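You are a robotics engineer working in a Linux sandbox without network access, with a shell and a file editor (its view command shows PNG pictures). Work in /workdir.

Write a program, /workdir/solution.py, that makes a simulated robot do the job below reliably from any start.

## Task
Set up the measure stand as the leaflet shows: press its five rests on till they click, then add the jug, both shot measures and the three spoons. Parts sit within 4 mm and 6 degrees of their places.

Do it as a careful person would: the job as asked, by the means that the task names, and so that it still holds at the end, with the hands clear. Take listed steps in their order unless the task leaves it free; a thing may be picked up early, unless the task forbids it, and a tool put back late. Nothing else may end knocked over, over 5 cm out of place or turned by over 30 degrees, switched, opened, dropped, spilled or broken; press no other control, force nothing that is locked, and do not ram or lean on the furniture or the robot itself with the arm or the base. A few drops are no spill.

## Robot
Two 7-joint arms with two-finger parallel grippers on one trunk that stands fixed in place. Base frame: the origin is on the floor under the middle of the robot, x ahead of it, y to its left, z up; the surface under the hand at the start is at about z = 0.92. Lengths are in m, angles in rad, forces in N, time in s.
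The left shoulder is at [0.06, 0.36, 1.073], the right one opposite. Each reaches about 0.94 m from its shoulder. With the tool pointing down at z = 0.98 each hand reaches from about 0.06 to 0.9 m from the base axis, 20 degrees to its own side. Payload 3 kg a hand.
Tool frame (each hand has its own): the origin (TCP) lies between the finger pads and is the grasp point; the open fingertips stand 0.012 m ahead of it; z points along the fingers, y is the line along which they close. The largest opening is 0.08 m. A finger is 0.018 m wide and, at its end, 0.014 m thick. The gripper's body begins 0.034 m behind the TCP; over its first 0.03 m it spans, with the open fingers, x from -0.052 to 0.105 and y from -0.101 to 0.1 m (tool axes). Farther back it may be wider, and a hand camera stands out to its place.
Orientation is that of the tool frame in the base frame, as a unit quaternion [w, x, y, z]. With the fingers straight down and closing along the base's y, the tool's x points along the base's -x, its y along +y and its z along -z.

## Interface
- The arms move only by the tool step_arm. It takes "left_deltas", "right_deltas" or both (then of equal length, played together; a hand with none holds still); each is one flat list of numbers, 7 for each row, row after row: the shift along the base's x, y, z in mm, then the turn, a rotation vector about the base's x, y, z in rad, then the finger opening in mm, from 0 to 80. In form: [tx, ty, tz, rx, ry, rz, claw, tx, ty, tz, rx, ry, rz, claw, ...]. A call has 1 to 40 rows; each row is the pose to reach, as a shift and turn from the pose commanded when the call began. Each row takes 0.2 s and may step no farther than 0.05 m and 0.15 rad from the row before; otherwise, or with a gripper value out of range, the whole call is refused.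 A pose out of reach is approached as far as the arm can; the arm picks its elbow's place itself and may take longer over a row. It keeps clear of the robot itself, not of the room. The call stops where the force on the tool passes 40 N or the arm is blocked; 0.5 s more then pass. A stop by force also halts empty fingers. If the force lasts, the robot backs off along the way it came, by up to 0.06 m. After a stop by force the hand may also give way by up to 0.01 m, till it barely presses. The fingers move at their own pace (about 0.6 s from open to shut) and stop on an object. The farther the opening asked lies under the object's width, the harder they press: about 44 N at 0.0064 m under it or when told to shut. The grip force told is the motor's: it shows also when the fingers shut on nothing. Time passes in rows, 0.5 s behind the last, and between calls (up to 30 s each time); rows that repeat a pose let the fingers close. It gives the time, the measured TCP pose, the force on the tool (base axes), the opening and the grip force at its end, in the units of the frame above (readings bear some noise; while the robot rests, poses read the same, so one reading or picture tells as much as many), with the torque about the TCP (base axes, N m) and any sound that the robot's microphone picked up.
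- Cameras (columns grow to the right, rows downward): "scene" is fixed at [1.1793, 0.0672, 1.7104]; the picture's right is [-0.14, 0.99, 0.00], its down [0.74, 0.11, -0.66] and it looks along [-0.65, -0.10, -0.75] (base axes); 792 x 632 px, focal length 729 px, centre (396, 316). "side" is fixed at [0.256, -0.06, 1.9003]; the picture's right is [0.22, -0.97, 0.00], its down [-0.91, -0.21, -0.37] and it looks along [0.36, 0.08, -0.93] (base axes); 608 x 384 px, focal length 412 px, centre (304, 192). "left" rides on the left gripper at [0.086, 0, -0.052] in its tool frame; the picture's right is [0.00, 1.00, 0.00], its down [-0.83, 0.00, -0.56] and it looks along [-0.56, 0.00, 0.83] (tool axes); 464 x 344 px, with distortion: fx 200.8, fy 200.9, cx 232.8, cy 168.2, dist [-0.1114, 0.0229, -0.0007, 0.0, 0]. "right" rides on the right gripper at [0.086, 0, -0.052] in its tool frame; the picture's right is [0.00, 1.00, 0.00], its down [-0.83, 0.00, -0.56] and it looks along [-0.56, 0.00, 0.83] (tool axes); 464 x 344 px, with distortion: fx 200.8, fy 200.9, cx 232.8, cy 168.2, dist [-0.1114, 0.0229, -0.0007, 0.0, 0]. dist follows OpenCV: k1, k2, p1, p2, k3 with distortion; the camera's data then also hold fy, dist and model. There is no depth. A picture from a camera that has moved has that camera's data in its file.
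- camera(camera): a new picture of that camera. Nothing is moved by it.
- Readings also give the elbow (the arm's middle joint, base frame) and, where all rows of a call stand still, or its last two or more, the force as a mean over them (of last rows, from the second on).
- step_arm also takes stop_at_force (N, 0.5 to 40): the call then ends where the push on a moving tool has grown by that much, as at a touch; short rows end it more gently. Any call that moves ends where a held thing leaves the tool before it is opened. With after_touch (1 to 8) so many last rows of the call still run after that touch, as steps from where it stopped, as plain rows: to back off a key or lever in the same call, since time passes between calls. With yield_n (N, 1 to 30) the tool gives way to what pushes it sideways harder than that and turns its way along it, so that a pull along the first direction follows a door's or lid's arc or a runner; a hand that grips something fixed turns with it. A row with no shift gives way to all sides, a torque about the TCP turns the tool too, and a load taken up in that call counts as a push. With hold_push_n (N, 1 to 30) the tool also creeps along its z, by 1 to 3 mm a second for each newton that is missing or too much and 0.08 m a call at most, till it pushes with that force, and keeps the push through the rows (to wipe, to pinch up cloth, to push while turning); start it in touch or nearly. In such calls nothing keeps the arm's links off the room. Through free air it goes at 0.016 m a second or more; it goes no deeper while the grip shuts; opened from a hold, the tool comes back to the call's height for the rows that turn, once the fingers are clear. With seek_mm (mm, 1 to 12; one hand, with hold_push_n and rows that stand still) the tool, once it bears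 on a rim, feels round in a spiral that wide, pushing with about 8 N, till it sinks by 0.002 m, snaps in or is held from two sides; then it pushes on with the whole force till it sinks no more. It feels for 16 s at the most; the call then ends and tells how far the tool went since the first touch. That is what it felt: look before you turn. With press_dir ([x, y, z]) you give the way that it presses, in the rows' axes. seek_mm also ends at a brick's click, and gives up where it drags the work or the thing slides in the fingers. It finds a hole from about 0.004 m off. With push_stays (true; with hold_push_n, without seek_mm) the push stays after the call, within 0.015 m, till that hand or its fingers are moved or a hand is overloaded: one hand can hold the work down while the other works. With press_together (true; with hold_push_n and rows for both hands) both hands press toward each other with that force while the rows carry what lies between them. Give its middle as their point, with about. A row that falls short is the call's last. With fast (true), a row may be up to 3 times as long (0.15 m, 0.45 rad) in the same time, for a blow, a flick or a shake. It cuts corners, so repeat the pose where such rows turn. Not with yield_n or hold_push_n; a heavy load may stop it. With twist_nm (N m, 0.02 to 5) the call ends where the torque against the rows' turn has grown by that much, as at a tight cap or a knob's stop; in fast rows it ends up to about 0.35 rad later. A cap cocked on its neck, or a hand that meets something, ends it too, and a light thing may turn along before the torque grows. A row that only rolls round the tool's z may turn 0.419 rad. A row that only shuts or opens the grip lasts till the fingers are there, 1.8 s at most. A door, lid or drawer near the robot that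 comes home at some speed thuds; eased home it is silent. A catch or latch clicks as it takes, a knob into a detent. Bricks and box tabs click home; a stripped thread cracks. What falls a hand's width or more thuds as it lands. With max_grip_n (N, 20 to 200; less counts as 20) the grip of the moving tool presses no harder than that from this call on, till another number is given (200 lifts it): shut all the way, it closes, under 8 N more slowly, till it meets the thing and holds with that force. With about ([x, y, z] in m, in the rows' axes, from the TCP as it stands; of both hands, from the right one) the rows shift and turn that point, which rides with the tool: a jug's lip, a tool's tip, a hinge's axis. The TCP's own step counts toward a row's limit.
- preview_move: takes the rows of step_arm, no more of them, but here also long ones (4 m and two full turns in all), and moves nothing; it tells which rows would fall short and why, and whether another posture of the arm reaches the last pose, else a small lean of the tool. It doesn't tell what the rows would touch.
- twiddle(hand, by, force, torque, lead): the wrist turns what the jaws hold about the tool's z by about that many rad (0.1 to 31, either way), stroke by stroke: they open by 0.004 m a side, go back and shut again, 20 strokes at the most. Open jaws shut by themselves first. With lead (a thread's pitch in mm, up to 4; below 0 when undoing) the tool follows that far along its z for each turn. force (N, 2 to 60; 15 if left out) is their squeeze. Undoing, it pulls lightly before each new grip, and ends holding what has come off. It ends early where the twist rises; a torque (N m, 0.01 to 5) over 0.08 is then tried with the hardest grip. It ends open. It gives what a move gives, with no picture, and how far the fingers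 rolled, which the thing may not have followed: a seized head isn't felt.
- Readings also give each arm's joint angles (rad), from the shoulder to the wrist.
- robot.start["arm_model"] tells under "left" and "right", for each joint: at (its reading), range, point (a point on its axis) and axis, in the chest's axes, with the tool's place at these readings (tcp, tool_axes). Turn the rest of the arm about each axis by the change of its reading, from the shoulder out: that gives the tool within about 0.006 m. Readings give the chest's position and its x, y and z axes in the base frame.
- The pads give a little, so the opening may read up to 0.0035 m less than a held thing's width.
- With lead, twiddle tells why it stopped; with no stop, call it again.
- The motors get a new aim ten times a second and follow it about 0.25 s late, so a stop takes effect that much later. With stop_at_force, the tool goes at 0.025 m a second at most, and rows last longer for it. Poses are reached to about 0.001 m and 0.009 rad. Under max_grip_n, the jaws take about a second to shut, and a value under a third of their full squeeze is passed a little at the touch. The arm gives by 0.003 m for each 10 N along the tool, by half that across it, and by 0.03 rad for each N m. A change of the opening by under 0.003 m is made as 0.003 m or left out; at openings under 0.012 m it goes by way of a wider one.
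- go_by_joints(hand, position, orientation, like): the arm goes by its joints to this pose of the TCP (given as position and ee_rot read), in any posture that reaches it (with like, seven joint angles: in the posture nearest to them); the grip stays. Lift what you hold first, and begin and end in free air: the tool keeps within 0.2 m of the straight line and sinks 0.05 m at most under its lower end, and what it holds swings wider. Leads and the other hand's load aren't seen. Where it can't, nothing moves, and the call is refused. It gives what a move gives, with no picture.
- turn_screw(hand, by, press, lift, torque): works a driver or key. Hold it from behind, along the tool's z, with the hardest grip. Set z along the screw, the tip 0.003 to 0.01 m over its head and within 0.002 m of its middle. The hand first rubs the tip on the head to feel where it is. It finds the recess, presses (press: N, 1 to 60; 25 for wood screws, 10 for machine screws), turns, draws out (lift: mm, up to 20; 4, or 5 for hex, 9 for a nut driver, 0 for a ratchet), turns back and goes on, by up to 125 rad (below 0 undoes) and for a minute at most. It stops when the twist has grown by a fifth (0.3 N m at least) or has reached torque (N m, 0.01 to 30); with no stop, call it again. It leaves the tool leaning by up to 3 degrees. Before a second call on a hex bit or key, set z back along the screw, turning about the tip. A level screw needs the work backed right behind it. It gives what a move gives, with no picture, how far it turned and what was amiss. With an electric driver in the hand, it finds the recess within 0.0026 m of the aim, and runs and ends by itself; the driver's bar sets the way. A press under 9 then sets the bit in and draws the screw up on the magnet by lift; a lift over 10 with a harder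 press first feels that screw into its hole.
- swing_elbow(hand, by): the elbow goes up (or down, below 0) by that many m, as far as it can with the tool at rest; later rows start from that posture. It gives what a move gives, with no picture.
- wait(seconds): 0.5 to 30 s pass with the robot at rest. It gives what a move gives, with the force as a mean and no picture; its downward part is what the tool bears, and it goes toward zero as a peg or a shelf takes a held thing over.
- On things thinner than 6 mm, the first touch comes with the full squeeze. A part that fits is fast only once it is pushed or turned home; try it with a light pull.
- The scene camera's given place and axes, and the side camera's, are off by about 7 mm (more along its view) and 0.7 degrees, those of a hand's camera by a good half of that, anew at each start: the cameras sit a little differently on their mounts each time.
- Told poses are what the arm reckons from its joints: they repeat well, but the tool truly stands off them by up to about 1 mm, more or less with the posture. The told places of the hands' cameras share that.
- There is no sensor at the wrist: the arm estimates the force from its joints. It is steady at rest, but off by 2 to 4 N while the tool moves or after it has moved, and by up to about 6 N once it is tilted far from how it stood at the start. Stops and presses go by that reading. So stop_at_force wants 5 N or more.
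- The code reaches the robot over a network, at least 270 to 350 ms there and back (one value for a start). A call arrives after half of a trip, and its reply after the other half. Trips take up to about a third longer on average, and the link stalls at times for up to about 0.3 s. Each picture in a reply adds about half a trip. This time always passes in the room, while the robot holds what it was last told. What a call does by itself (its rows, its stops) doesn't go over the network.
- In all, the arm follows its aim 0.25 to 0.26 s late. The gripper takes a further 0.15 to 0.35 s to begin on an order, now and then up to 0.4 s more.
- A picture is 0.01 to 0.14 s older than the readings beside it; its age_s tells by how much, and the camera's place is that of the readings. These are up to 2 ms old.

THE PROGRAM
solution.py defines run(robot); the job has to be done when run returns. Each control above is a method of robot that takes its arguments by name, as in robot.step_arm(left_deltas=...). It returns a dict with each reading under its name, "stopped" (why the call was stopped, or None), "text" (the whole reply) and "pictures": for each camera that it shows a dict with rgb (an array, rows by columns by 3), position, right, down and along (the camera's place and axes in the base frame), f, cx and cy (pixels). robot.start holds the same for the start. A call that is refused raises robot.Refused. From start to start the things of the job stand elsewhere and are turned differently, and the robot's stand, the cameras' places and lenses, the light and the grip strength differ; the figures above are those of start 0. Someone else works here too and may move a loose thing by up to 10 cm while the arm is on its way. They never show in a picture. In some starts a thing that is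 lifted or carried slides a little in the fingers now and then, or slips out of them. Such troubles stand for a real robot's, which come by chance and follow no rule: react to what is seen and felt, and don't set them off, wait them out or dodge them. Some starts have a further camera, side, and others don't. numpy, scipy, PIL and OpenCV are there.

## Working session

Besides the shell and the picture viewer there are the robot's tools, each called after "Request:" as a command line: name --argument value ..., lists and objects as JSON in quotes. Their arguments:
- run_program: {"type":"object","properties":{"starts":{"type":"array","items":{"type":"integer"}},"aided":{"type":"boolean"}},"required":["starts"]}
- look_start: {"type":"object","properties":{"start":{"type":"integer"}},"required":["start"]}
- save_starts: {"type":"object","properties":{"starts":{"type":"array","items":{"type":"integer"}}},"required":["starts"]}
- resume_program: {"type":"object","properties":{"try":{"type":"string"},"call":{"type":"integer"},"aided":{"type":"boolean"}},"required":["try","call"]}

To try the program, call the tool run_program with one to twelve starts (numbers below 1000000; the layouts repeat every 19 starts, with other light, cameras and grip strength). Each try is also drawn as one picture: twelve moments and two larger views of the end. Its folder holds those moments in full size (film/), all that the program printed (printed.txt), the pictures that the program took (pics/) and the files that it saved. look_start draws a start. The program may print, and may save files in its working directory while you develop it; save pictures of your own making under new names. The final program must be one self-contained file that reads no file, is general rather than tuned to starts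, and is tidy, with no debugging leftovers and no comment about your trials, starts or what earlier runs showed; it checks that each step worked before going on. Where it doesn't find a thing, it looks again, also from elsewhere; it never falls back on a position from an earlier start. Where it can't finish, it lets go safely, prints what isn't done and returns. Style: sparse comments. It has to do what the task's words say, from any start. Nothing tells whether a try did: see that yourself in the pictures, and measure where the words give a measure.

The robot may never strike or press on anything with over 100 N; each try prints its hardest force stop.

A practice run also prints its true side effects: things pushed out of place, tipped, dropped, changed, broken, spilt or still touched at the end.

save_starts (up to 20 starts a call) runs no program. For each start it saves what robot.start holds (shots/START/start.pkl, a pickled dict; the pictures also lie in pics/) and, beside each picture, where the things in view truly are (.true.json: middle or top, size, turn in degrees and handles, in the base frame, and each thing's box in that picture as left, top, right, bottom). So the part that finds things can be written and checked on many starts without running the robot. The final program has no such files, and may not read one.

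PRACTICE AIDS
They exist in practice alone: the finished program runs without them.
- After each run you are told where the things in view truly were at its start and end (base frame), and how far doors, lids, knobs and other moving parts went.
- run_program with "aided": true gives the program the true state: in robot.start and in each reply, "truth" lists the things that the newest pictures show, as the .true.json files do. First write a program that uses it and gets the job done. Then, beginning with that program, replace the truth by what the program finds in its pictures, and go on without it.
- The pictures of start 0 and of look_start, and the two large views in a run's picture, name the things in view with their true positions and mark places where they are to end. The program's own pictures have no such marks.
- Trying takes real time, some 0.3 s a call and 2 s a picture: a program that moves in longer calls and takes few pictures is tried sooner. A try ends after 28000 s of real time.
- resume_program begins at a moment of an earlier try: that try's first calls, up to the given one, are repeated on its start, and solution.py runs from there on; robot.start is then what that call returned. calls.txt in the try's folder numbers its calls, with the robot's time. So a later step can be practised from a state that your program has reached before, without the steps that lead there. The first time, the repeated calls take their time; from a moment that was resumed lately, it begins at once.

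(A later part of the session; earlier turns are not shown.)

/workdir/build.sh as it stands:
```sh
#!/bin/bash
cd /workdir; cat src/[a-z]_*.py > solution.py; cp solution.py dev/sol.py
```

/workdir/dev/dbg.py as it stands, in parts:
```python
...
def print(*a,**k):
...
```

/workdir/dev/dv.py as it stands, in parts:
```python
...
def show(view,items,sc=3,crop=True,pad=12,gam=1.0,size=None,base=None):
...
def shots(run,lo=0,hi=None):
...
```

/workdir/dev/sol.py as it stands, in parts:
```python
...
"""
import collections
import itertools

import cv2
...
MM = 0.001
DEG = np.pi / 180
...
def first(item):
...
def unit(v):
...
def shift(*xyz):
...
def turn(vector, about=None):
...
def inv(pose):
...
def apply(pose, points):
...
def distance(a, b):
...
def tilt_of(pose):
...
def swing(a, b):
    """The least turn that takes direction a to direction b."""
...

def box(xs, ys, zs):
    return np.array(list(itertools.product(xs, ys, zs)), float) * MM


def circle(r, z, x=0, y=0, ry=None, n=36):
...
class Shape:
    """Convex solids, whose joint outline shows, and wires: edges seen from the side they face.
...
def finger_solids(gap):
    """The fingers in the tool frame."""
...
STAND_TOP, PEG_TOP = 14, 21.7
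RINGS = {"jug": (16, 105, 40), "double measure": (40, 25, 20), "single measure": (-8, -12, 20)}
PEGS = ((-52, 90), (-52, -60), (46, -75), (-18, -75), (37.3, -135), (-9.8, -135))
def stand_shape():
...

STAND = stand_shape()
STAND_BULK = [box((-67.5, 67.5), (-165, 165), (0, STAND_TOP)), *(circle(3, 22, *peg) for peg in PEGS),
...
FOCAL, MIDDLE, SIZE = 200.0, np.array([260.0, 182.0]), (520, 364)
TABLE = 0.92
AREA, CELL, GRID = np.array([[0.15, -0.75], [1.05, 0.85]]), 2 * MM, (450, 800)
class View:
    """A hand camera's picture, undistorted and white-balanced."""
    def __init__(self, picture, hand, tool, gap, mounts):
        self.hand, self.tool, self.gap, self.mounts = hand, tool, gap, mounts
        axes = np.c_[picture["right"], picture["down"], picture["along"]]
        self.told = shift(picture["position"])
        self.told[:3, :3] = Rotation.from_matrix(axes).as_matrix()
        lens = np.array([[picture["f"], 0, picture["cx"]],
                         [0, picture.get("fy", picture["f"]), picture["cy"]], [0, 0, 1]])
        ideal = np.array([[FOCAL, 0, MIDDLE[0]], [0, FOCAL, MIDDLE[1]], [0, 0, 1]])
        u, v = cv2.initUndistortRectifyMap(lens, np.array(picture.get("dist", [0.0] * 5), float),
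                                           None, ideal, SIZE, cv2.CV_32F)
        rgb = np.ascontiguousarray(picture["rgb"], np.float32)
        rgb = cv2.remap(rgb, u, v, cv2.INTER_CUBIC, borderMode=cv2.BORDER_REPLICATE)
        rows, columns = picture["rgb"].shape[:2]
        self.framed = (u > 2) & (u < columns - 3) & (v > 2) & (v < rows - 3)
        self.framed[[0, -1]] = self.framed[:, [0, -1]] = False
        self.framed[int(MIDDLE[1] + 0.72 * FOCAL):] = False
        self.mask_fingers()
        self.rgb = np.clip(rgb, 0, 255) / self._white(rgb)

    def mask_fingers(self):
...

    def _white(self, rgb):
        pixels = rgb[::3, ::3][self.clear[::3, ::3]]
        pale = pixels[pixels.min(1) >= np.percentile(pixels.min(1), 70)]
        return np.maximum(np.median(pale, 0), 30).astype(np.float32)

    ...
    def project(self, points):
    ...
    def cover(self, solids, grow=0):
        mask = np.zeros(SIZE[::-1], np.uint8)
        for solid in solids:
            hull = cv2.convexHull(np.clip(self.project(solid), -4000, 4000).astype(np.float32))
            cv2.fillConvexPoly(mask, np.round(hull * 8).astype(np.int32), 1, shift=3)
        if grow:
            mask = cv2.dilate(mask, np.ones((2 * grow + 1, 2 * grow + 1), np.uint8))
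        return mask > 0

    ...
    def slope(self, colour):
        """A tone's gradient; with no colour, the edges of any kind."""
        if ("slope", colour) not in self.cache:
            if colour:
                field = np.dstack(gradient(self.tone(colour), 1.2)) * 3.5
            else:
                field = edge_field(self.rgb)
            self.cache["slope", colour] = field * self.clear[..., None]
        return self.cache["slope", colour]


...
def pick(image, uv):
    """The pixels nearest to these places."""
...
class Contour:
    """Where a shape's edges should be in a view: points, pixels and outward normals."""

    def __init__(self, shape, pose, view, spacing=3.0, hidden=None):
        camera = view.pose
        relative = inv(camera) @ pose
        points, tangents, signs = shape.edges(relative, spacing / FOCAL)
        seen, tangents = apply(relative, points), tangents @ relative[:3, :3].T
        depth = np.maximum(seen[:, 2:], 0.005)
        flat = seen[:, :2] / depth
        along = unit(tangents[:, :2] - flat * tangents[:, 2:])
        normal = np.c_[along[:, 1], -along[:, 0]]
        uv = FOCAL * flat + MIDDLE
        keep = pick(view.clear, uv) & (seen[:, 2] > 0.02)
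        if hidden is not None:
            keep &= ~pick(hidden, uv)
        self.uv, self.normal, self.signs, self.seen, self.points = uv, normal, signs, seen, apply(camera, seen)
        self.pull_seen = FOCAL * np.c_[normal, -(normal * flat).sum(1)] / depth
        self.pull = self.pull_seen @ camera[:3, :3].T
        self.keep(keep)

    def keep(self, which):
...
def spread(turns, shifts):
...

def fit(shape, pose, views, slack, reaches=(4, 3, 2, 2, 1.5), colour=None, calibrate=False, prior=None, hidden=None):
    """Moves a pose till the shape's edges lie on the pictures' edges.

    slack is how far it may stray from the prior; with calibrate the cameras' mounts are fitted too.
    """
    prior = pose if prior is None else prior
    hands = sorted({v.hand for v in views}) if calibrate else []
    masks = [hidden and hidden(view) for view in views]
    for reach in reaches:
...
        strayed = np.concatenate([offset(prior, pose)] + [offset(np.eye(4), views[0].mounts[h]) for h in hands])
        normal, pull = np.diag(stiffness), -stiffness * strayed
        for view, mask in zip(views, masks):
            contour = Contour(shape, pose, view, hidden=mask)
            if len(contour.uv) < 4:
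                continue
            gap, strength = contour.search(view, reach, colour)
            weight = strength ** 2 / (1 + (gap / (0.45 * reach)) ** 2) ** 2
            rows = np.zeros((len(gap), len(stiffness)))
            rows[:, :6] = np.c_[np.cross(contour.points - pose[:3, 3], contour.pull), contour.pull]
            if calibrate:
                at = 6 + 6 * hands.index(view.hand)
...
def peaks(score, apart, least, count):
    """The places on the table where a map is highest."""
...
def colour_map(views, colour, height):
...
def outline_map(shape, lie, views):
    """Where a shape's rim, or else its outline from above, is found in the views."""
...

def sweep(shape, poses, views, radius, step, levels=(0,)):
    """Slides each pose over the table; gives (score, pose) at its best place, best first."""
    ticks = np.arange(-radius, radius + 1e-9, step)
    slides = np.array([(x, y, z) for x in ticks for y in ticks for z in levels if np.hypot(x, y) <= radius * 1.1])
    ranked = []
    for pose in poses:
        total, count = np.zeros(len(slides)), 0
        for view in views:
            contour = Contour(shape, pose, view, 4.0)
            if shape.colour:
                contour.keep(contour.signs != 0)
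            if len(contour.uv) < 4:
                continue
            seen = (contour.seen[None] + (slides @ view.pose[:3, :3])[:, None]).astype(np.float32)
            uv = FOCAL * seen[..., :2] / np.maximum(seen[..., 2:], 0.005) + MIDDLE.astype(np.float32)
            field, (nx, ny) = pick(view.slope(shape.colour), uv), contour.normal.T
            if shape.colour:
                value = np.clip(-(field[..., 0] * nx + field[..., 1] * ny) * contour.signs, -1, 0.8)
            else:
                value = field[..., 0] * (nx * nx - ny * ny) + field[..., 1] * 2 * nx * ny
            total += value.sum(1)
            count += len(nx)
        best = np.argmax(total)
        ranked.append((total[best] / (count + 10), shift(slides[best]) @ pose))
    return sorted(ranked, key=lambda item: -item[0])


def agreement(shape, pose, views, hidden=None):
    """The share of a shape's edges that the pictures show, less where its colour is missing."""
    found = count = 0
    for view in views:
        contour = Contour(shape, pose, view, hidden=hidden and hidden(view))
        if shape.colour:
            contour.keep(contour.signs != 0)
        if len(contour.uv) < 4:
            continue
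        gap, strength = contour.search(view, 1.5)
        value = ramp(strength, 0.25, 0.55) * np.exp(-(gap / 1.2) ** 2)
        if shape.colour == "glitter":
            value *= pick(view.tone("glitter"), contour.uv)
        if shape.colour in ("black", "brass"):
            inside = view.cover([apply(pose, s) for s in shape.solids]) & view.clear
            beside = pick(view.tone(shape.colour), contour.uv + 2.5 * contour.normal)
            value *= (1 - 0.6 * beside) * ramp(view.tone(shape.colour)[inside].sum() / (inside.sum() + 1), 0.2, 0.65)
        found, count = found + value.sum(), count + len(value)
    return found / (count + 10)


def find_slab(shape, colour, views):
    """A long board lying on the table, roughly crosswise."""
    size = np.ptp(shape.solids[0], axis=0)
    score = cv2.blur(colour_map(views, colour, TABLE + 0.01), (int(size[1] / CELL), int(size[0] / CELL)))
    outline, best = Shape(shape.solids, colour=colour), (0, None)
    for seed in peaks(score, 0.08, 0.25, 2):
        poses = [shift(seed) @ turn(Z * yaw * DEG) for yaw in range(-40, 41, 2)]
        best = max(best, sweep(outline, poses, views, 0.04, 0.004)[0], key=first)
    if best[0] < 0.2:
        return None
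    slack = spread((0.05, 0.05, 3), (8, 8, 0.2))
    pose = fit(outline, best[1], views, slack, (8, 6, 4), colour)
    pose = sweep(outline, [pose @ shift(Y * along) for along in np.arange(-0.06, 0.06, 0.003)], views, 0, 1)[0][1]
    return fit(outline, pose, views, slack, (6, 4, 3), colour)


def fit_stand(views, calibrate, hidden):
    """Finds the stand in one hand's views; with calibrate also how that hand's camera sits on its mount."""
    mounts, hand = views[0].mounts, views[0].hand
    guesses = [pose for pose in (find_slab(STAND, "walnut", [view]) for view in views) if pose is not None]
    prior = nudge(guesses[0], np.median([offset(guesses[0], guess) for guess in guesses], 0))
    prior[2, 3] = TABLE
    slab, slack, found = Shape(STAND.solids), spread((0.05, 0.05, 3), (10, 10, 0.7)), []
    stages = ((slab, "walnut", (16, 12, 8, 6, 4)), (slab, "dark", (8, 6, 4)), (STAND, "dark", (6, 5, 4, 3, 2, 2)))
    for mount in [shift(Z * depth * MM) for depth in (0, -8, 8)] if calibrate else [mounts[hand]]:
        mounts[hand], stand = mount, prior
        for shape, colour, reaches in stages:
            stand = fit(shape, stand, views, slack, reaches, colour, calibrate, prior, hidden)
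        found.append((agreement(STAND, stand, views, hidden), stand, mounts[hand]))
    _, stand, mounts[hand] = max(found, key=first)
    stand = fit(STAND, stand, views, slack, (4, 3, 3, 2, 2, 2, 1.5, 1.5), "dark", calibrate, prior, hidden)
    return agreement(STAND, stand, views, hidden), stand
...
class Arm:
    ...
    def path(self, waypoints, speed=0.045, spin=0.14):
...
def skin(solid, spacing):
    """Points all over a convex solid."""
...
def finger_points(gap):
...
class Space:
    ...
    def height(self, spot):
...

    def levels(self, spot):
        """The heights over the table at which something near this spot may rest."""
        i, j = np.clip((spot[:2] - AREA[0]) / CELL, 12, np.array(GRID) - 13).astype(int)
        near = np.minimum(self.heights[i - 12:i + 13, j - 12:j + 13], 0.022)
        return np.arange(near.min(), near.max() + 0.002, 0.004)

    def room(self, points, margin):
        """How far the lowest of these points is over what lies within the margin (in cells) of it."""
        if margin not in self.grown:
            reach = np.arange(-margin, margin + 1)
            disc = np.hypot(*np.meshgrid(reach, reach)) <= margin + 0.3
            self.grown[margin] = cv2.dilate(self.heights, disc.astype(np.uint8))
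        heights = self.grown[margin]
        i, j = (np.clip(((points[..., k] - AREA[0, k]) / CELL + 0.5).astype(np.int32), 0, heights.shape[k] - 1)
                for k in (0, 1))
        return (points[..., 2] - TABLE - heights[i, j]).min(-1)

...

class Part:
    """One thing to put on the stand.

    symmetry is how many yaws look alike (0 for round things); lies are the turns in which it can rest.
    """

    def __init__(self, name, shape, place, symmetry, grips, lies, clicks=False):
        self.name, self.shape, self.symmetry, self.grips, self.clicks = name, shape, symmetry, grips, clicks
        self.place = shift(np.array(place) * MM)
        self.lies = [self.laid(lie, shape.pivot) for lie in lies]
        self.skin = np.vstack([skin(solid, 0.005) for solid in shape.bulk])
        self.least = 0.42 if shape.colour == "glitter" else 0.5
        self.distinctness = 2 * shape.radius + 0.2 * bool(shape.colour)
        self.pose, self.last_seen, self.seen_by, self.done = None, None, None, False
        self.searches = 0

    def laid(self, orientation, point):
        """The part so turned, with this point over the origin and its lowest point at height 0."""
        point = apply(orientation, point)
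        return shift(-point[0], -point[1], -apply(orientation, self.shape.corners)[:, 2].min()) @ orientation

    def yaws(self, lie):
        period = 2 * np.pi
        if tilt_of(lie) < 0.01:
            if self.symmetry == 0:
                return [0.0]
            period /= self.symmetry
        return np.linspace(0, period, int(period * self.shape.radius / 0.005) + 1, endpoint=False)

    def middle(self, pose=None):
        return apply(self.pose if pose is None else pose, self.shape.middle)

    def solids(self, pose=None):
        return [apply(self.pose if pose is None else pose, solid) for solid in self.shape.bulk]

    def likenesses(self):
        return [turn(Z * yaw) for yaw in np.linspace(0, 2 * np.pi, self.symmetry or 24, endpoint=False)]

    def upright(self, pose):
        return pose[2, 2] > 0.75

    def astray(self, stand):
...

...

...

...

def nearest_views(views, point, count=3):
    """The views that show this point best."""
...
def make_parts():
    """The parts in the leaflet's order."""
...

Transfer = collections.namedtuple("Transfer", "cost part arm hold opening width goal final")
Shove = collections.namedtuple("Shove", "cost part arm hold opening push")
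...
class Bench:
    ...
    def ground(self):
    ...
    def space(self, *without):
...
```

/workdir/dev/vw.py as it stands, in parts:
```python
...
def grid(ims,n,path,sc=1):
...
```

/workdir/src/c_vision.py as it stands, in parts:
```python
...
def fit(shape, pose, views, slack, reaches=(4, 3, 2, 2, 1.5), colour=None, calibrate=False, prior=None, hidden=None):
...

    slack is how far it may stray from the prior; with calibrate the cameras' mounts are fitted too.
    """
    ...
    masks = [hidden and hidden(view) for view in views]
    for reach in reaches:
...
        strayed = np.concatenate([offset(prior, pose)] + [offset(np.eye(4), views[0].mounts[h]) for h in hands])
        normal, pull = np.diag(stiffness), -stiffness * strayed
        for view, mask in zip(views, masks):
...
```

```bash
cd /workdir
cp -r src /tmp/src_013 && export OMP_NUM_THREADS=1 && python3 - <<'E'
def sub(p,a,b):
    s=open(p).read(); assert s.count(a)==1,(p,a,s.count(a)); open(p,'w').write(s.replace(a,b))
def cut(p,a,b,new):
    s=open(p).read(); i=s.index(a); j=s.index(b,i) if b else len(s); open(p,'w').write(s[:i]+new+s[j:])
p='src/a_geom.py'
sub(p,'import collections\nimport itertools\n','import copy\nimport dataclasses\nimport itertools\n')
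sub(p,'''def box(xs''','''def directions(spacing):
    """Unit vectors spread evenly, about this angle apart."""
    n = int(4 * np.pi / spacing ** 2)
    z, angle = np.linspace(1, -1, n), np.arange(n) * np.pi * (3 - np.sqrt(5))
    return np.c_[np.sqrt(1 - z * z) * np.cos(angle), np.sqrt(1 - z * z) * np.sin(angle), z]


def disc(radius, step, levels=(0,)):
    """Shifts on a grid within a level circle, at each of these heights."""
    ticks = np.arange(-int(radius / step + 0.01), int(radius / step + 0.01) + 1) * step
    return np.array([(x, y, z) for x in ticks for y in ticks for z in levels if np.hypot(x, y) <= radius * 1.2])


def box(xs''')
p='src/b_shapes.py'
cut(p,'STAND = stand_shape()','BOARD =','''def ring_solids(x, y, radius):
    inner, outer = (circle(r, PEG_TOP, x, y, n=20) for r in (radius, radius + 3.3))
    return list(np.stack([inner, outer, np.roll(inner, 1, 0), np.roll(outer, 1, 0)], 1))


STAND = stand_shape()
STAND_BULK = [box((-67.5, 67.5), (-165, 165), (0, STAND_TOP)), *(circle(3, PEG_TOP, *peg) for peg in PEGS),
              *(solid for ring in RINGS.values() for solid in ring_solids(*ring))]
''')
p='src/c_vision.py'
cut(p,'        self.mask_fingers()\n','    def _white','''        self.clear = self.framed & ~self.cover([apply(tool, solid) for solid in finger_solids(gap)], 3)
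        self.rgb, self.cache = np.clip(rgb, 0, 255) / self._white(rgb), {}

    def without(self, solids, outlines=()):
        """The view less what these solids cover and the edges of these (shape, pose) pairs."""
        lines = np.zeros(SIZE[::-1], np.uint8)
        for shape, pose in outlines:
            u, v = np.round(Contour(shape, pose, self, 1.0).uv).astype(int).T
            lines[v, u] = 1
        view = copy.copy(self)
        view.cache = {}
        view.clear = self.clear & ~self.cover(solids, 2) & (cv2.dilate(lines, np.ones((3, 3), np.uint8)) == 0)
        return view

''')
sub(p,'''        for solid in solids:
            hull = cv2.convexHull(np.clip(self.project(solid), -4000, 4000).astype(np.float32))
            cv2.fillConvexPoly(mask, np.round(hull * 8).astype(np.int32), 1, shift=3)
''','''        for solid in solids:
            if apply(inv(self.pose), solid)[:, 2].min() > 0.005:
                hull = cv2.convexHull(np.clip(self.project(solid), -4000, 4000).astype(np.float32))
                cv2.fillConvexPoly(mask, np.round(hull * 8).astype(np.int32), 1, shift=3)
''')
sub(p,'''        """A tone's gradient; with no colour, the edges of any kind."""''','''        """A tone's gradient (with no colour, the edges of any kind) and whether the pixel is clear."""''')
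sub(p,'''self.cache["slope", colour] = field * self.clear[..., None]''','''self.cache["slope", colour] = np.dstack([field * self.clear[..., None], self.clear]).astype(np.float32)''')
sub(p,'def __init__(self, shape, pose, view, spacing=3.0, hidden=None):','def __init__(self, shape, pose, view, spacing=3.0, masked=True):')
sub(p,'''        keep = pick(view.clear, uv) & (seen[:, 2] > 0.02)
        if hidden is not None:
            keep &= ~pick(hidden, uv)
''','''        keep = pick(view.clear if masked else view.framed, uv) & (seen[:, 2] > 0.02)
''')
sub(p,', prior=None, hidden=None):',', prior=None):')
sub(p,'''    masks = [hidden and hidden(view) for view in views]
''','')
sub(p,'''        for view, mask in zip(views, masks):
            contour = Contour(shape, pose, view, hidden=mask)''','''        for view in views:
            contour = Contour(shape, pose, view)''')
p='src/d_find.py'
cut(p,'def sweep(','def agreement','''def sweep(shape, poses, views, slides=np.zeros((1, 3))):
    """Tries each pose with these shifts; gives (score, pose) at its best place, best first."""
    ranked = []
    for pose in poses:
        total, count = np.zeros(len(slides)), np.full(len(slides), 10.0)
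        for view in views:
            contour = Contour(shape, pose, view, 4.0, masked=False)
            if shape.colour:
                contour.keep(contour.signs != 0)
            if len(contour.uv) < 4:
                continue
            seen = contour.seen.astype(np.float32) + (slides @ view.pose[:3, :3]).astype(np.float32)[:, None]
            uv = FOCAL * seen[..., :2] / np.maximum(seen[..., 2:], 0.005) + MIDDLE.astype(np.float32)
            field = cv2.remap(view.slope(shape.colour), uv, None, cv2.INTER_NEAREST)
            nx, ny = contour.normal.T.astype(np.float32)
            if shape.colour:
                value = np.clip(-(field[..., 0] * nx + field[..., 1] * ny) * contour.signs, -1, 0.8)
            else:
                value = field[..., 0] * (nx * nx - ny * ny) + field[..., 1] * (2 * nx * ny)
            total += value.sum(1)
            count += (field[..., 2].sum(1) + len(nx)) / 2
        best = np.argmax(total / count)
        ranked.append((total[best] / count[best], shift(slides[best]) @ pose))
    return sorted(ranked, key=first, reverse=True)


''')
sub(p,'def agreement(shape, pose, views, hidden=None):','def agreement(shape, pose, views):')
sub(p,'Contour(shape, pose, view, hidden=hidden and hidden(view))','Contour(shape, pose, view)')
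sub(p,'sweep(outline, poses, views, 0.04, 0.004)[0]','sweep(outline, poses, views, disc(0.04, 0.004))[0]')
sub(p,'np.arange(-0.06, 0.06, 0.003)], views, 0, 1)[0][1]','np.arange(-0.06, 0.06, 0.003)], views)[0][1]')
s=open(p).read().replace('calibrate, hidden)','calibrate)').replace(', prior, hidden)',', prior)').replace('views, hidden)','views)'); open(p,'w').write(s)

p='src/g_parts.py'
cut(p,'class Part:','def nearest_views','''class Part:
    """One thing to put on the stand.

    symmetry is how many yaws look alike (0 for round things); lies are the turns in which it can rest,
    the right one first. It rights itself when let go with a lean of up to basin (degrees). Its first
    solid is round, or nearly so, about the axis.
    """

    def __init__(self, name, shape, place, symmetry, grips, lies, clicks=False, basin=4, axis=Z):
        self.name, self.shape, self.symmetry, self.grips, self.clicks = name, shape, symmetry, grips, clicks
        self.place, self.basin, self.axis = shift(np.array(place) * MM), basin * DEG, axis
        self.lies = [self.laid(lie, shape.pivot) for lie in lies]
        self.core = Shape(shape.solids[:1], shape.wires, shape.colour) if axis is Z else shape
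        self.skin = np.vstack([skin(solid, 0.005) for solid in shape.bulk])
        self.least = 0.42 if shape.colour == "glitter" else 0.5
        self.distinctness = 2 * shape.radius + 0.2 * bool(shape.colour)
        self.pose = self.last_seen = self.seen_by = None
        self.done = self.fell = False
        self.searches = 0

    def laid(self, orientation, point, shape=None):
        """The part so turned, with this point over the origin and its lowest point at height 0."""
        point, corners = apply(orientation, point), apply(orientation, (shape or self.shape).corners)
        return shift(-point[0], -point[1], -corners[:, 2].min()) @ orientation

    def spins(self, symmetry=1):
        period = 2 * np.pi / symmetry
        return np.linspace(0, period, int(period * self.shape.radius / 0.005) + 1, endpoint=False)

    def yaws(self, lie):
        if abs(lie[2, 2]) < 0.9999:
            return self.spins()
        return self.spins(self.symmetry) if self.symmetry else [0.0]

    def middle(self, pose=None):
        return apply(self.pose if pose is None else pose, self.shape.middle)

    def solids(self, pose=None):
        return [apply(self.pose if pose is None else pose, solid) for solid in self.shape.bulk]

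    def likenesses(self):
        return [turn(Z * yaw) for yaw in np.linspace(0, 2 * np.pi, self.symmetry or 24, endpoint=False)]

    def astray(self, stand):
        """How far the part is from its place: (distance, angle). Heights are seen less well and count half."""
        places = [stand @ self.place @ likeness for likeness in self.likenesses()]
        place = min(places, key=lambda pose: distance(pose, self.pose)[1])
        angle = distance(place, self.pose)[1] if self.symmetry else tilt_of(inv(place) @ self.pose)
        return np.linalg.norm((self.middle() - self.middle(place)) * [1, 1, 0.5]), angle

    def load(self, hold, width):
        """The held part and the fingers, as points in the tool frame."""
        return np.vstack([apply(inv(hold), self.skin), finger_points(width)])

    def refine(self, pose, views):
        """The (agreement, pose) that fitting leads to."""
        loose = self.clicks or self.fell
        free = 15 if loose else 0.12 / self.shape.radius
        pose = fit(self.shape, pose, views, spread((free, free, 10), (5, 5, 4 if loose else 2)),
                   (7, 5, 4, 3, 2, 1.5, 1.5), self.shape.colour if self.shape.colour == "dark" else None)
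        return agreement(self.shape, pose, views), pose

    def shows_in(self, view, share):
        uv = view.project(apply(self.pose, self.skin[::7]))
        return np.linalg.norm(view.pose[:3, 3] - self.middle()) < 0.25 and pick(view.clear, uv).mean() > share

    def seems_gone(self, view):
        pose = fit(self.shape, self.pose, [view], spread((0.3, 0.3, 3), (3, 3, 0.3)), (6, 4, 3, 2, 1.5))
        there = agreement(self.shape, pose, [view]) > 0.25 and np.linalg.norm(self.middle(pose) - self.middle()) < 5 * MM
        return self.shows_in(view, 0.45) and not there

    def in_hand(self, view):
        """The pose of the held part, which may have slid down in the fingers and swung between them."""
        def settled(pose):
            pose = fit(self.shape, pose, [view], spread(2, 1.2), (5, 4, 3, 2, 1.5),
                       self.shape.colour if self.shape.colour == "dark" else None)
            return agreement(self.shape, pose, [view]), pose

        closing, pivot = view.tool[:3, 1], apply(view.tool, Z * 0.006)
        down = unit(np.cross(closing, np.cross(closing, Z)))
        slides = np.array([down * a + np.cross(closing, down) * b for a in range(-2, 5, 2) for b in range(-4, 5, 2)]) * MM
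        step = min(0.004 / self.shape.radius, 0.12)
        poses = [turn(closing * angle, pivot) @ shift(down * depth) @ self.pose
                 for depth in (0, 0.007, 0.014, 0.021) for angle in np.arange(-12, 13) * step]
        unmoved = settled(self.pose)
        moved = max((settled(pose) for _, pose in sweep(self.shape, poses, [view], slides)[:5]), key=first)
        gone, turned = np.linalg.norm(self.middle(moved[1]) - self.middle()), distance(moved[1], self.pose)[1]
        if moved[0] > max(unmoved[0] + 0.12, 0.4) and (gone > 4 * MM or turned > 9 * DEG):
            return moved[1]
        return None

    def polish(self, found, views):
        """Tries other leans and heights than those found."""
        lean = min(0.009 / self.shape.radius, 0.3)
        for _ in range(3):
            middle = self.middle(found[1])
            changes = [turn(axis * angle, middle) for axis in found[1][:3, :3].T for angle in (lean, -lean)]
            changes += [shift(Z * 0.004), shift(-Z * 0.003), np.eye(4)]
            other = max((self.refine(change @ found[1], views) for change in changes), key=first)
            gain, found = other[0] - found[0], max(found, other, key=first)
            if gain < 0.02:
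                break
        return found

    def around(self, spot, views, ground, radius, close=False):
        """The best (agreement, pose) near a spot, in any lie and yaw."""
        levels, starts = ground.levels(spot, 0.024, 0.022), []
        slides = disc(radius, max(2 * MM, radius / 8), levels - levels[0])
        for lie in self.lies:
            poses = [shift(*spot[:2], TABLE + levels[0]) @ turn(Z * yaw) @ lie for yaw in self.yaws(lie)]
            starts += sweep(self.shape, poses, views, slides)[:1 + 2 * close]
        best = max(starts, key=first)[0]
        found = max((self.refine(pose, views) for score, pose in starts if score >= min(0.6 * best, best)), key=first)
        if self.clicks and (close or 0.3 < found[0] < 0.7):
            found = self.polish(found, views)
        return found if ground.height(self.middle(found[1])) < 0.028 else (0, found[1])

    def tumbled(self, guess, views, space, radius):
        """The best (agreement, pose) near a guess, for a part that may lie on other things any way up."""
        core, along = self.core, guess[:3, :3] @ self.axis
        ways = directions(min(0.01 / core.radius, 0.4))
        if self.axis is not Z:
            ways = ways[(np.abs(ways[:, 2]) < 0.028 / core.radius) & (ways @ along > np.cos(0.06 / core.radius))]
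        turns = [self.laid(swing(along, way) @ guess, core.middle, core) for way in ways]
        starts = []
        for tile in apply(guess, core.middle) + disc(radius, 0.021):
            levels = space.levels(tile, core.radius, 0.05)
            poses = [shift(*tile[:2], TABLE + levels[0]) @ pose for pose in turns]
            starts += sweep(core, poses, views, disc(0.012, 0.003, levels - levels[0]))[:2]
        found = []
        for _, pose in sorted(starts, key=first, reverse=True)[:14]:
            pose = fit(core, pose, views, spread(15, 4), (6, 4, 3, 2))
            if self.symmetry:
                spins = self.spins() if self.axis is Z else np.arange(12) * np.pi / 6
                spun = [pose @ turn(self.axis * angle, core.middle * (self.axis is X)) for angle in spins]
                pose = sweep(self.shape, spun, views, disc(0.002, 0.002, (-0.002, 0, 0.002)))[0][1]
            found.append(self.refine(pose, views))
        return max((self.polish(one, views) for one in sorted(found, key=first)[-3:]), key=first)

    def sightings(self, views, ground):
        """Where in the views the part may be, as (agreement, pose)."""
        if self.clicks:
            score = cv2.GaussianBlur(colour_map(views, self.shape.colour, TABLE + 0.02), (0, 0), 2.5)
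            seeds, radius = peaks(score * (ground.heights < 0.028), 0.028, 0.4, 8), 0.022
        else:
            score = np.max([outline_map(self.shape, lie, views) for lie in self.lies], 0)
            if self.shape.colour == "glitter":
                score *= cv2.GaussianBlur(colour_map(views, "glitter", TABLE + 0.01), (0, 0), 3)
            seeds, radius = peaks(score * (ground.heights < 0.015), 0.02, 0.06, 6), 0.006
        return [self.around(seed, nearest_views(views, seed), ground, radius) for seed in seeds]


''')
p='src/f_space.py'
cut(p,'    def levels(','    def room(','''    def levels(self, spot, radius, highest):
        """The heights over the table at which something near this spot may rest."""
        reach = int(radius / CELL)
        i, j = np.clip((spot[:2] - AREA[0]) / CELL, reach, np.array(GRID) - reach - 1).astype(int)
        near = np.minimum(self.heights[i - reach:i + reach + 1, j - reach:j + reach + 1], highest)
        return np.arange(near.min(), near.max() + 0.002, 0.004)

''')
E
sed -i 's/collections.namedtuple/__import__("collections").namedtuple/' src/h_plan.py; ./build.sh; cat > dev/t_hand.py <<'E'
import sys,time,glob; sys.path.insert(0,'/workdir/dev')
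from dv import *
import sol
from tn import TN
P0=make_parts(); n=0
for run in [d.split('/')[1] for a in sys.argv[1:] for d in sorted(glob.glob('runs/'+a+'*'))]:
    S=shots(run); o=[]
    for i,s in enumerate(S):
        if not s['tag'].startswith('carry'): continue
        nm=s['tag'].split(':')[1]; v=view(run,i+1)
        c=[(np.linalg.norm(pp[0][:3,3]-s['tcp']),k) for k,pp in enumerate(s['parts']) if P0[k].name==nm and pp[0] is not None]
        part=P0[min(c)[1]]; part.pose=s['parts'][min(c)[1]][0]
        sc=[]; ag=sol.agreement
        sol.agreement=lambda *a:(sc.append(ag(*a)),sc[-1])[1]
        t0=time.time(); r=part.in_hand(v); sol.agreement=ag
        T=[t for t in s['truth'] if t['name']==TN[nm]]
        t=min(T,key=lambda t:np.linalg.norm(part.middle()-t['centre'])) if T else None
        e=lambda p:np.round((part.middle(p)-t['centre'])*1000).astype(int).tolist() if t else None
        slid=t and (e(part.pose)[2]>3)
        o.append('%s%.0f/%.0f'%(nm[:2],sc[0]*100,max(sc[1:])*100))
        if r is not None or slid: print('  **',run,i+1,nm,o[-1],'before',e(part.pose),'after',None if r is None else (e(r),round(tilt_of(r)/DEG)),t and t['tilt'],round(time.time()-t0,1))
    print(run,' '.join(o))
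E
cat > dev/tn.py <<'E'
TN={'fork rest':'brass fork rest','handle rest':'notched handle rest','small cup':'small spoon cup','large cup':'large spoon cup','tablespoon':'measuring tablespoon','teaspoon':'measuring teaspoon','bar spoon':'bar spoon','single measure':'single shot measure','double measure':'double shot measure','jug':'measuring jug'}
E
python3 dev/t_hand.py 013_start38 013_start4
```

```text
013_start38 fo45/39 fo55/36 ha64/62 ha58/55 sm62/62 la39/58 ta78/78 ta58/61
013_start40 fo58/64 fo63/58 fo31/36 fo50/37 ha64/74 ha66/54 sm41/40 la58/41 ta65/70 ta77/77 te70/70 ba44/49 si64/70 do76/76 ju37/41
  ** 013_start41 122 jug ju32/48 before [4, -8, 1] after ([2, -6, -3], 2) 1 0.2
013_start41 fo47/42 fo54/45 ha86/86 ha68/68 ha80/80 sm50/50 la53/62 ta53/70 te55/55 ba30/36 si79/77 si75/73 do79/79 ju32/48 ju59/57
  ** 013_start42 75 small cup sm29/52 before [-5, 0, 12] after ([-5, -1, 5], 34) 28 0.1
013_start42 fo68/61 fo48/40 fo75/63 fo64/64 fo49/38 ha59/83 ha66/73 ha69/39 sm29/52 la46/44 ta54/77 te54/70 ba63/54 si85/85 do77/78 ju42/51
013_start43 fo54/45 fo67/56 fo49/52 ha66/68 ha66/66 sm33/40 la51/51 ta77/78 te77/77 ba64/63 si60/66 si78/78 do85/85 ju42/50 ju50/41 ju52/46
  ** 013_start44 56 small cup sm12/60 before [0, -1, 2] after ([0, 0, -2], 2) 0 0.1
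  ** 013_start44 116 single measure si30/77 before [8, -8, 4] after ([-1, 2, 2], 70) 70 0.1
013_start44 fo71/66 fo67/61 fo54/44 fo54/49 ha67/67 sm12/60 sm39/65 sm10/39 la61/61 ta80/80 te79/79 ba58/60 si74/79 si77/77 si79/80 ju29/45 si30/77
  ** 013_start45 64 handle rest ha33/62 before [0, 1, 10] after ([0, 1, 0], 0) 0 0.1
013_start45 fo51/51 fo73/69 fo66/62 fo49/51 ha79/79 ha33/62 sm45/41 la60/48 ta53/77 do81/80
  ** 013_start46 121 tablespoon ta33/63 before [0, 1, -2] after ([-1, -3, 0], 12) 12 0.1
013_start46 fo46/41 fo39/42 fo58/53 ha81/81 ha61/54 sm52/50 la58/62 ta70/57 ta38/52 ta52/61 ta57/56 ta57/59 ta57/59 ta44/54 ta53/58 ta54/59 ta39/58 ta58/59 ta33/63 ta30/63 ta39/60 ta32/62 ta58/59 ta52/58 ta60/60 ta58/60 ta59/61
  ** 013_start47 74 teaspoon te53/68 before [-1, 0, -1] after ([-1, -4, 1], 2) 4 0.1
  ** 013_start47 113 jug ju18/40 before [7, -3, 13] after None 6 0.2
013_start47 fo53/53 fo72/54 fo63/64 fo56/40 ha77/76 sm44/44 la60/51 ta73/74 te53/68 ba52/57 si77/67 do80/78 ju18/40 ju43/35
```

```bash
cd /workdir && export OMP_NUM_THREADS=1 && python3 - <<'E'
def sub(p,a,b):
    s=open(p).read(); assert s.count(a)==1,(p,a,s.count(a)); open(p,'w').write(s.replace(a,b))
p='src/c_vision.py'
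sub(p,', prior=None):',', prior=None, axes=np.eye(3)):')
sub(p,'''    slack is how far it may stray from the prior; with calibrate the cameras' mounts are fitted too.''','''    slack is how far it may stray from the prior, in these axes; with calibrate the cameras' mounts are fitted too.''')
sub(p,'''    for reach in reaches:
        stiffness = np.r_[slack, np.tile(spread(0.5, (4, 4, 8)), len(hands))] ** -2.0
''','''    stiffness = np.diag(np.r_[slack, np.tile(spread(0.5, (4, 4, 8)), len(hands))] ** -2.0)
    both = np.kron(np.eye(2), axes)
    stiffness[:6, :6] = both @ stiffness[:6, :6] @ both.T
    for reach in reaches:
''')
sub(p,'normal, pull = np.diag(stiffness), -stiffness * strayed','normal, pull = stiffness.copy(), -stiffness @ strayed')
p='src/g_parts.py'
sub(p,'''            pose = fit(self.shape, pose, [view], spread(2, 1.2), (5, 4, 3, 2, 1.5),
                       self.shape.colour if self.shape.colour == "dark" else None)''','''            pose = fit(self.shape, pose, [view], spread((0.6, 1.5, 0.6), (0.7, 0.25, 0.5)), (7, 5, 4, 3, 2, 1.5),
                       self.shape.colour if self.shape.colour == "dark" else None, axes=view.tool[:3, :3])''')
sub(p,'''        gone, turned = np.linalg.norm(self.middle(moved[1]) - self.middle()), distance(moved[1], self.pose)[1]
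        if moved[0] > max(unmoved[0] + 0.12, 0.4) and (gone > 4 * MM or turned > 9 * DEG):''','''        gone, turned = np.linalg.norm(self.middle(moved[1]) - self.middle()), distance(moved[1], self.pose)[1]
        if moved[0] > max(unmoved[0] + 0.1, 0.33) and (gone > 5.5 * MM or turned > 12 * DEG):''')
E
./build.sh; python3 dev/t_hand.py 013_start38 013_start4 | grep '\*\*'; cat > /tmp/v.py <<'E'
import sys; sys.path.insert(0,'/workdir/dev')
from dv import *
P0=make_parts(); ims=[]
for run,i,k in (('013_start47',113,10),('013_start47',118,10),('013_start41',122,10),('013_start42',75,3),('013_start44',56,3),('013_start44',62,3)):
    v=view(run,i); p=P0[k]; p.pose=v.s['parts'][k][0]; r=p.in_hand(v)
    ims.append(show(v,[(p.shape,p.pose if r is None else r)],size=(560,400),pad=30))
grid(ims,3,'/workdir/v/a.png',1)
E
python3 /tmp/v.py
```

```text
  ** 013_start40 61 small cup sm24/35 before [-1, -1, -1] after ([5, -1, -6], 14) 0 0.1
  ** 013_start40 71 tablespoon ta55/66 before [-1, 0, 1] after ([-1, -4, -3], 16) 12 0.1
  ** 013_start41 31 fork rest fo30/42 before [0, 0, -1] after ([6, 0, -12], 7) 1 0.1
  ** 013_start42 55 fork rest fo23/35 before [1, -1, 2] after ([9, -1, -20], 20) 0 0.1
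  ** 013_start42 75 small cup sm26/42 before [-5, 0, 12] after ([-5, 0, 5], 34) 28 0.1
  ** 013_start44 57 small cup sm24/52 before [0, -1, 2] after ([1, 2, -3], 7) 1 0.1
  ** 013_start44 62 small cup sm12/38 before [1, 0, 0] after ([-2, -1, 0], 62) 1 0.1
  ** 013_start44 116 single measure si30/68 before [8, -8, 4] after ([-1, 1, 2], 70) 70 0.1
  ** 013_start45 64 handle rest ha30/55 before [0, 1, 10] after ([0, 1, 1], 1) 0 0.1
  ** 013_start47 41 fork rest fo50/63 before [-1, 0, -1] after ([1, 1, -2], 9) 4 0.1
  ** 013_start47 46 fork rest fo24/40 before [-2, 0, -1] after ([9, 0, -16], 14) 1 0.1
  ** 013_start47 113 jug ju19/37 before [7, -3, 13] after ([-1, -11, -2], 9) 6 0.2
```

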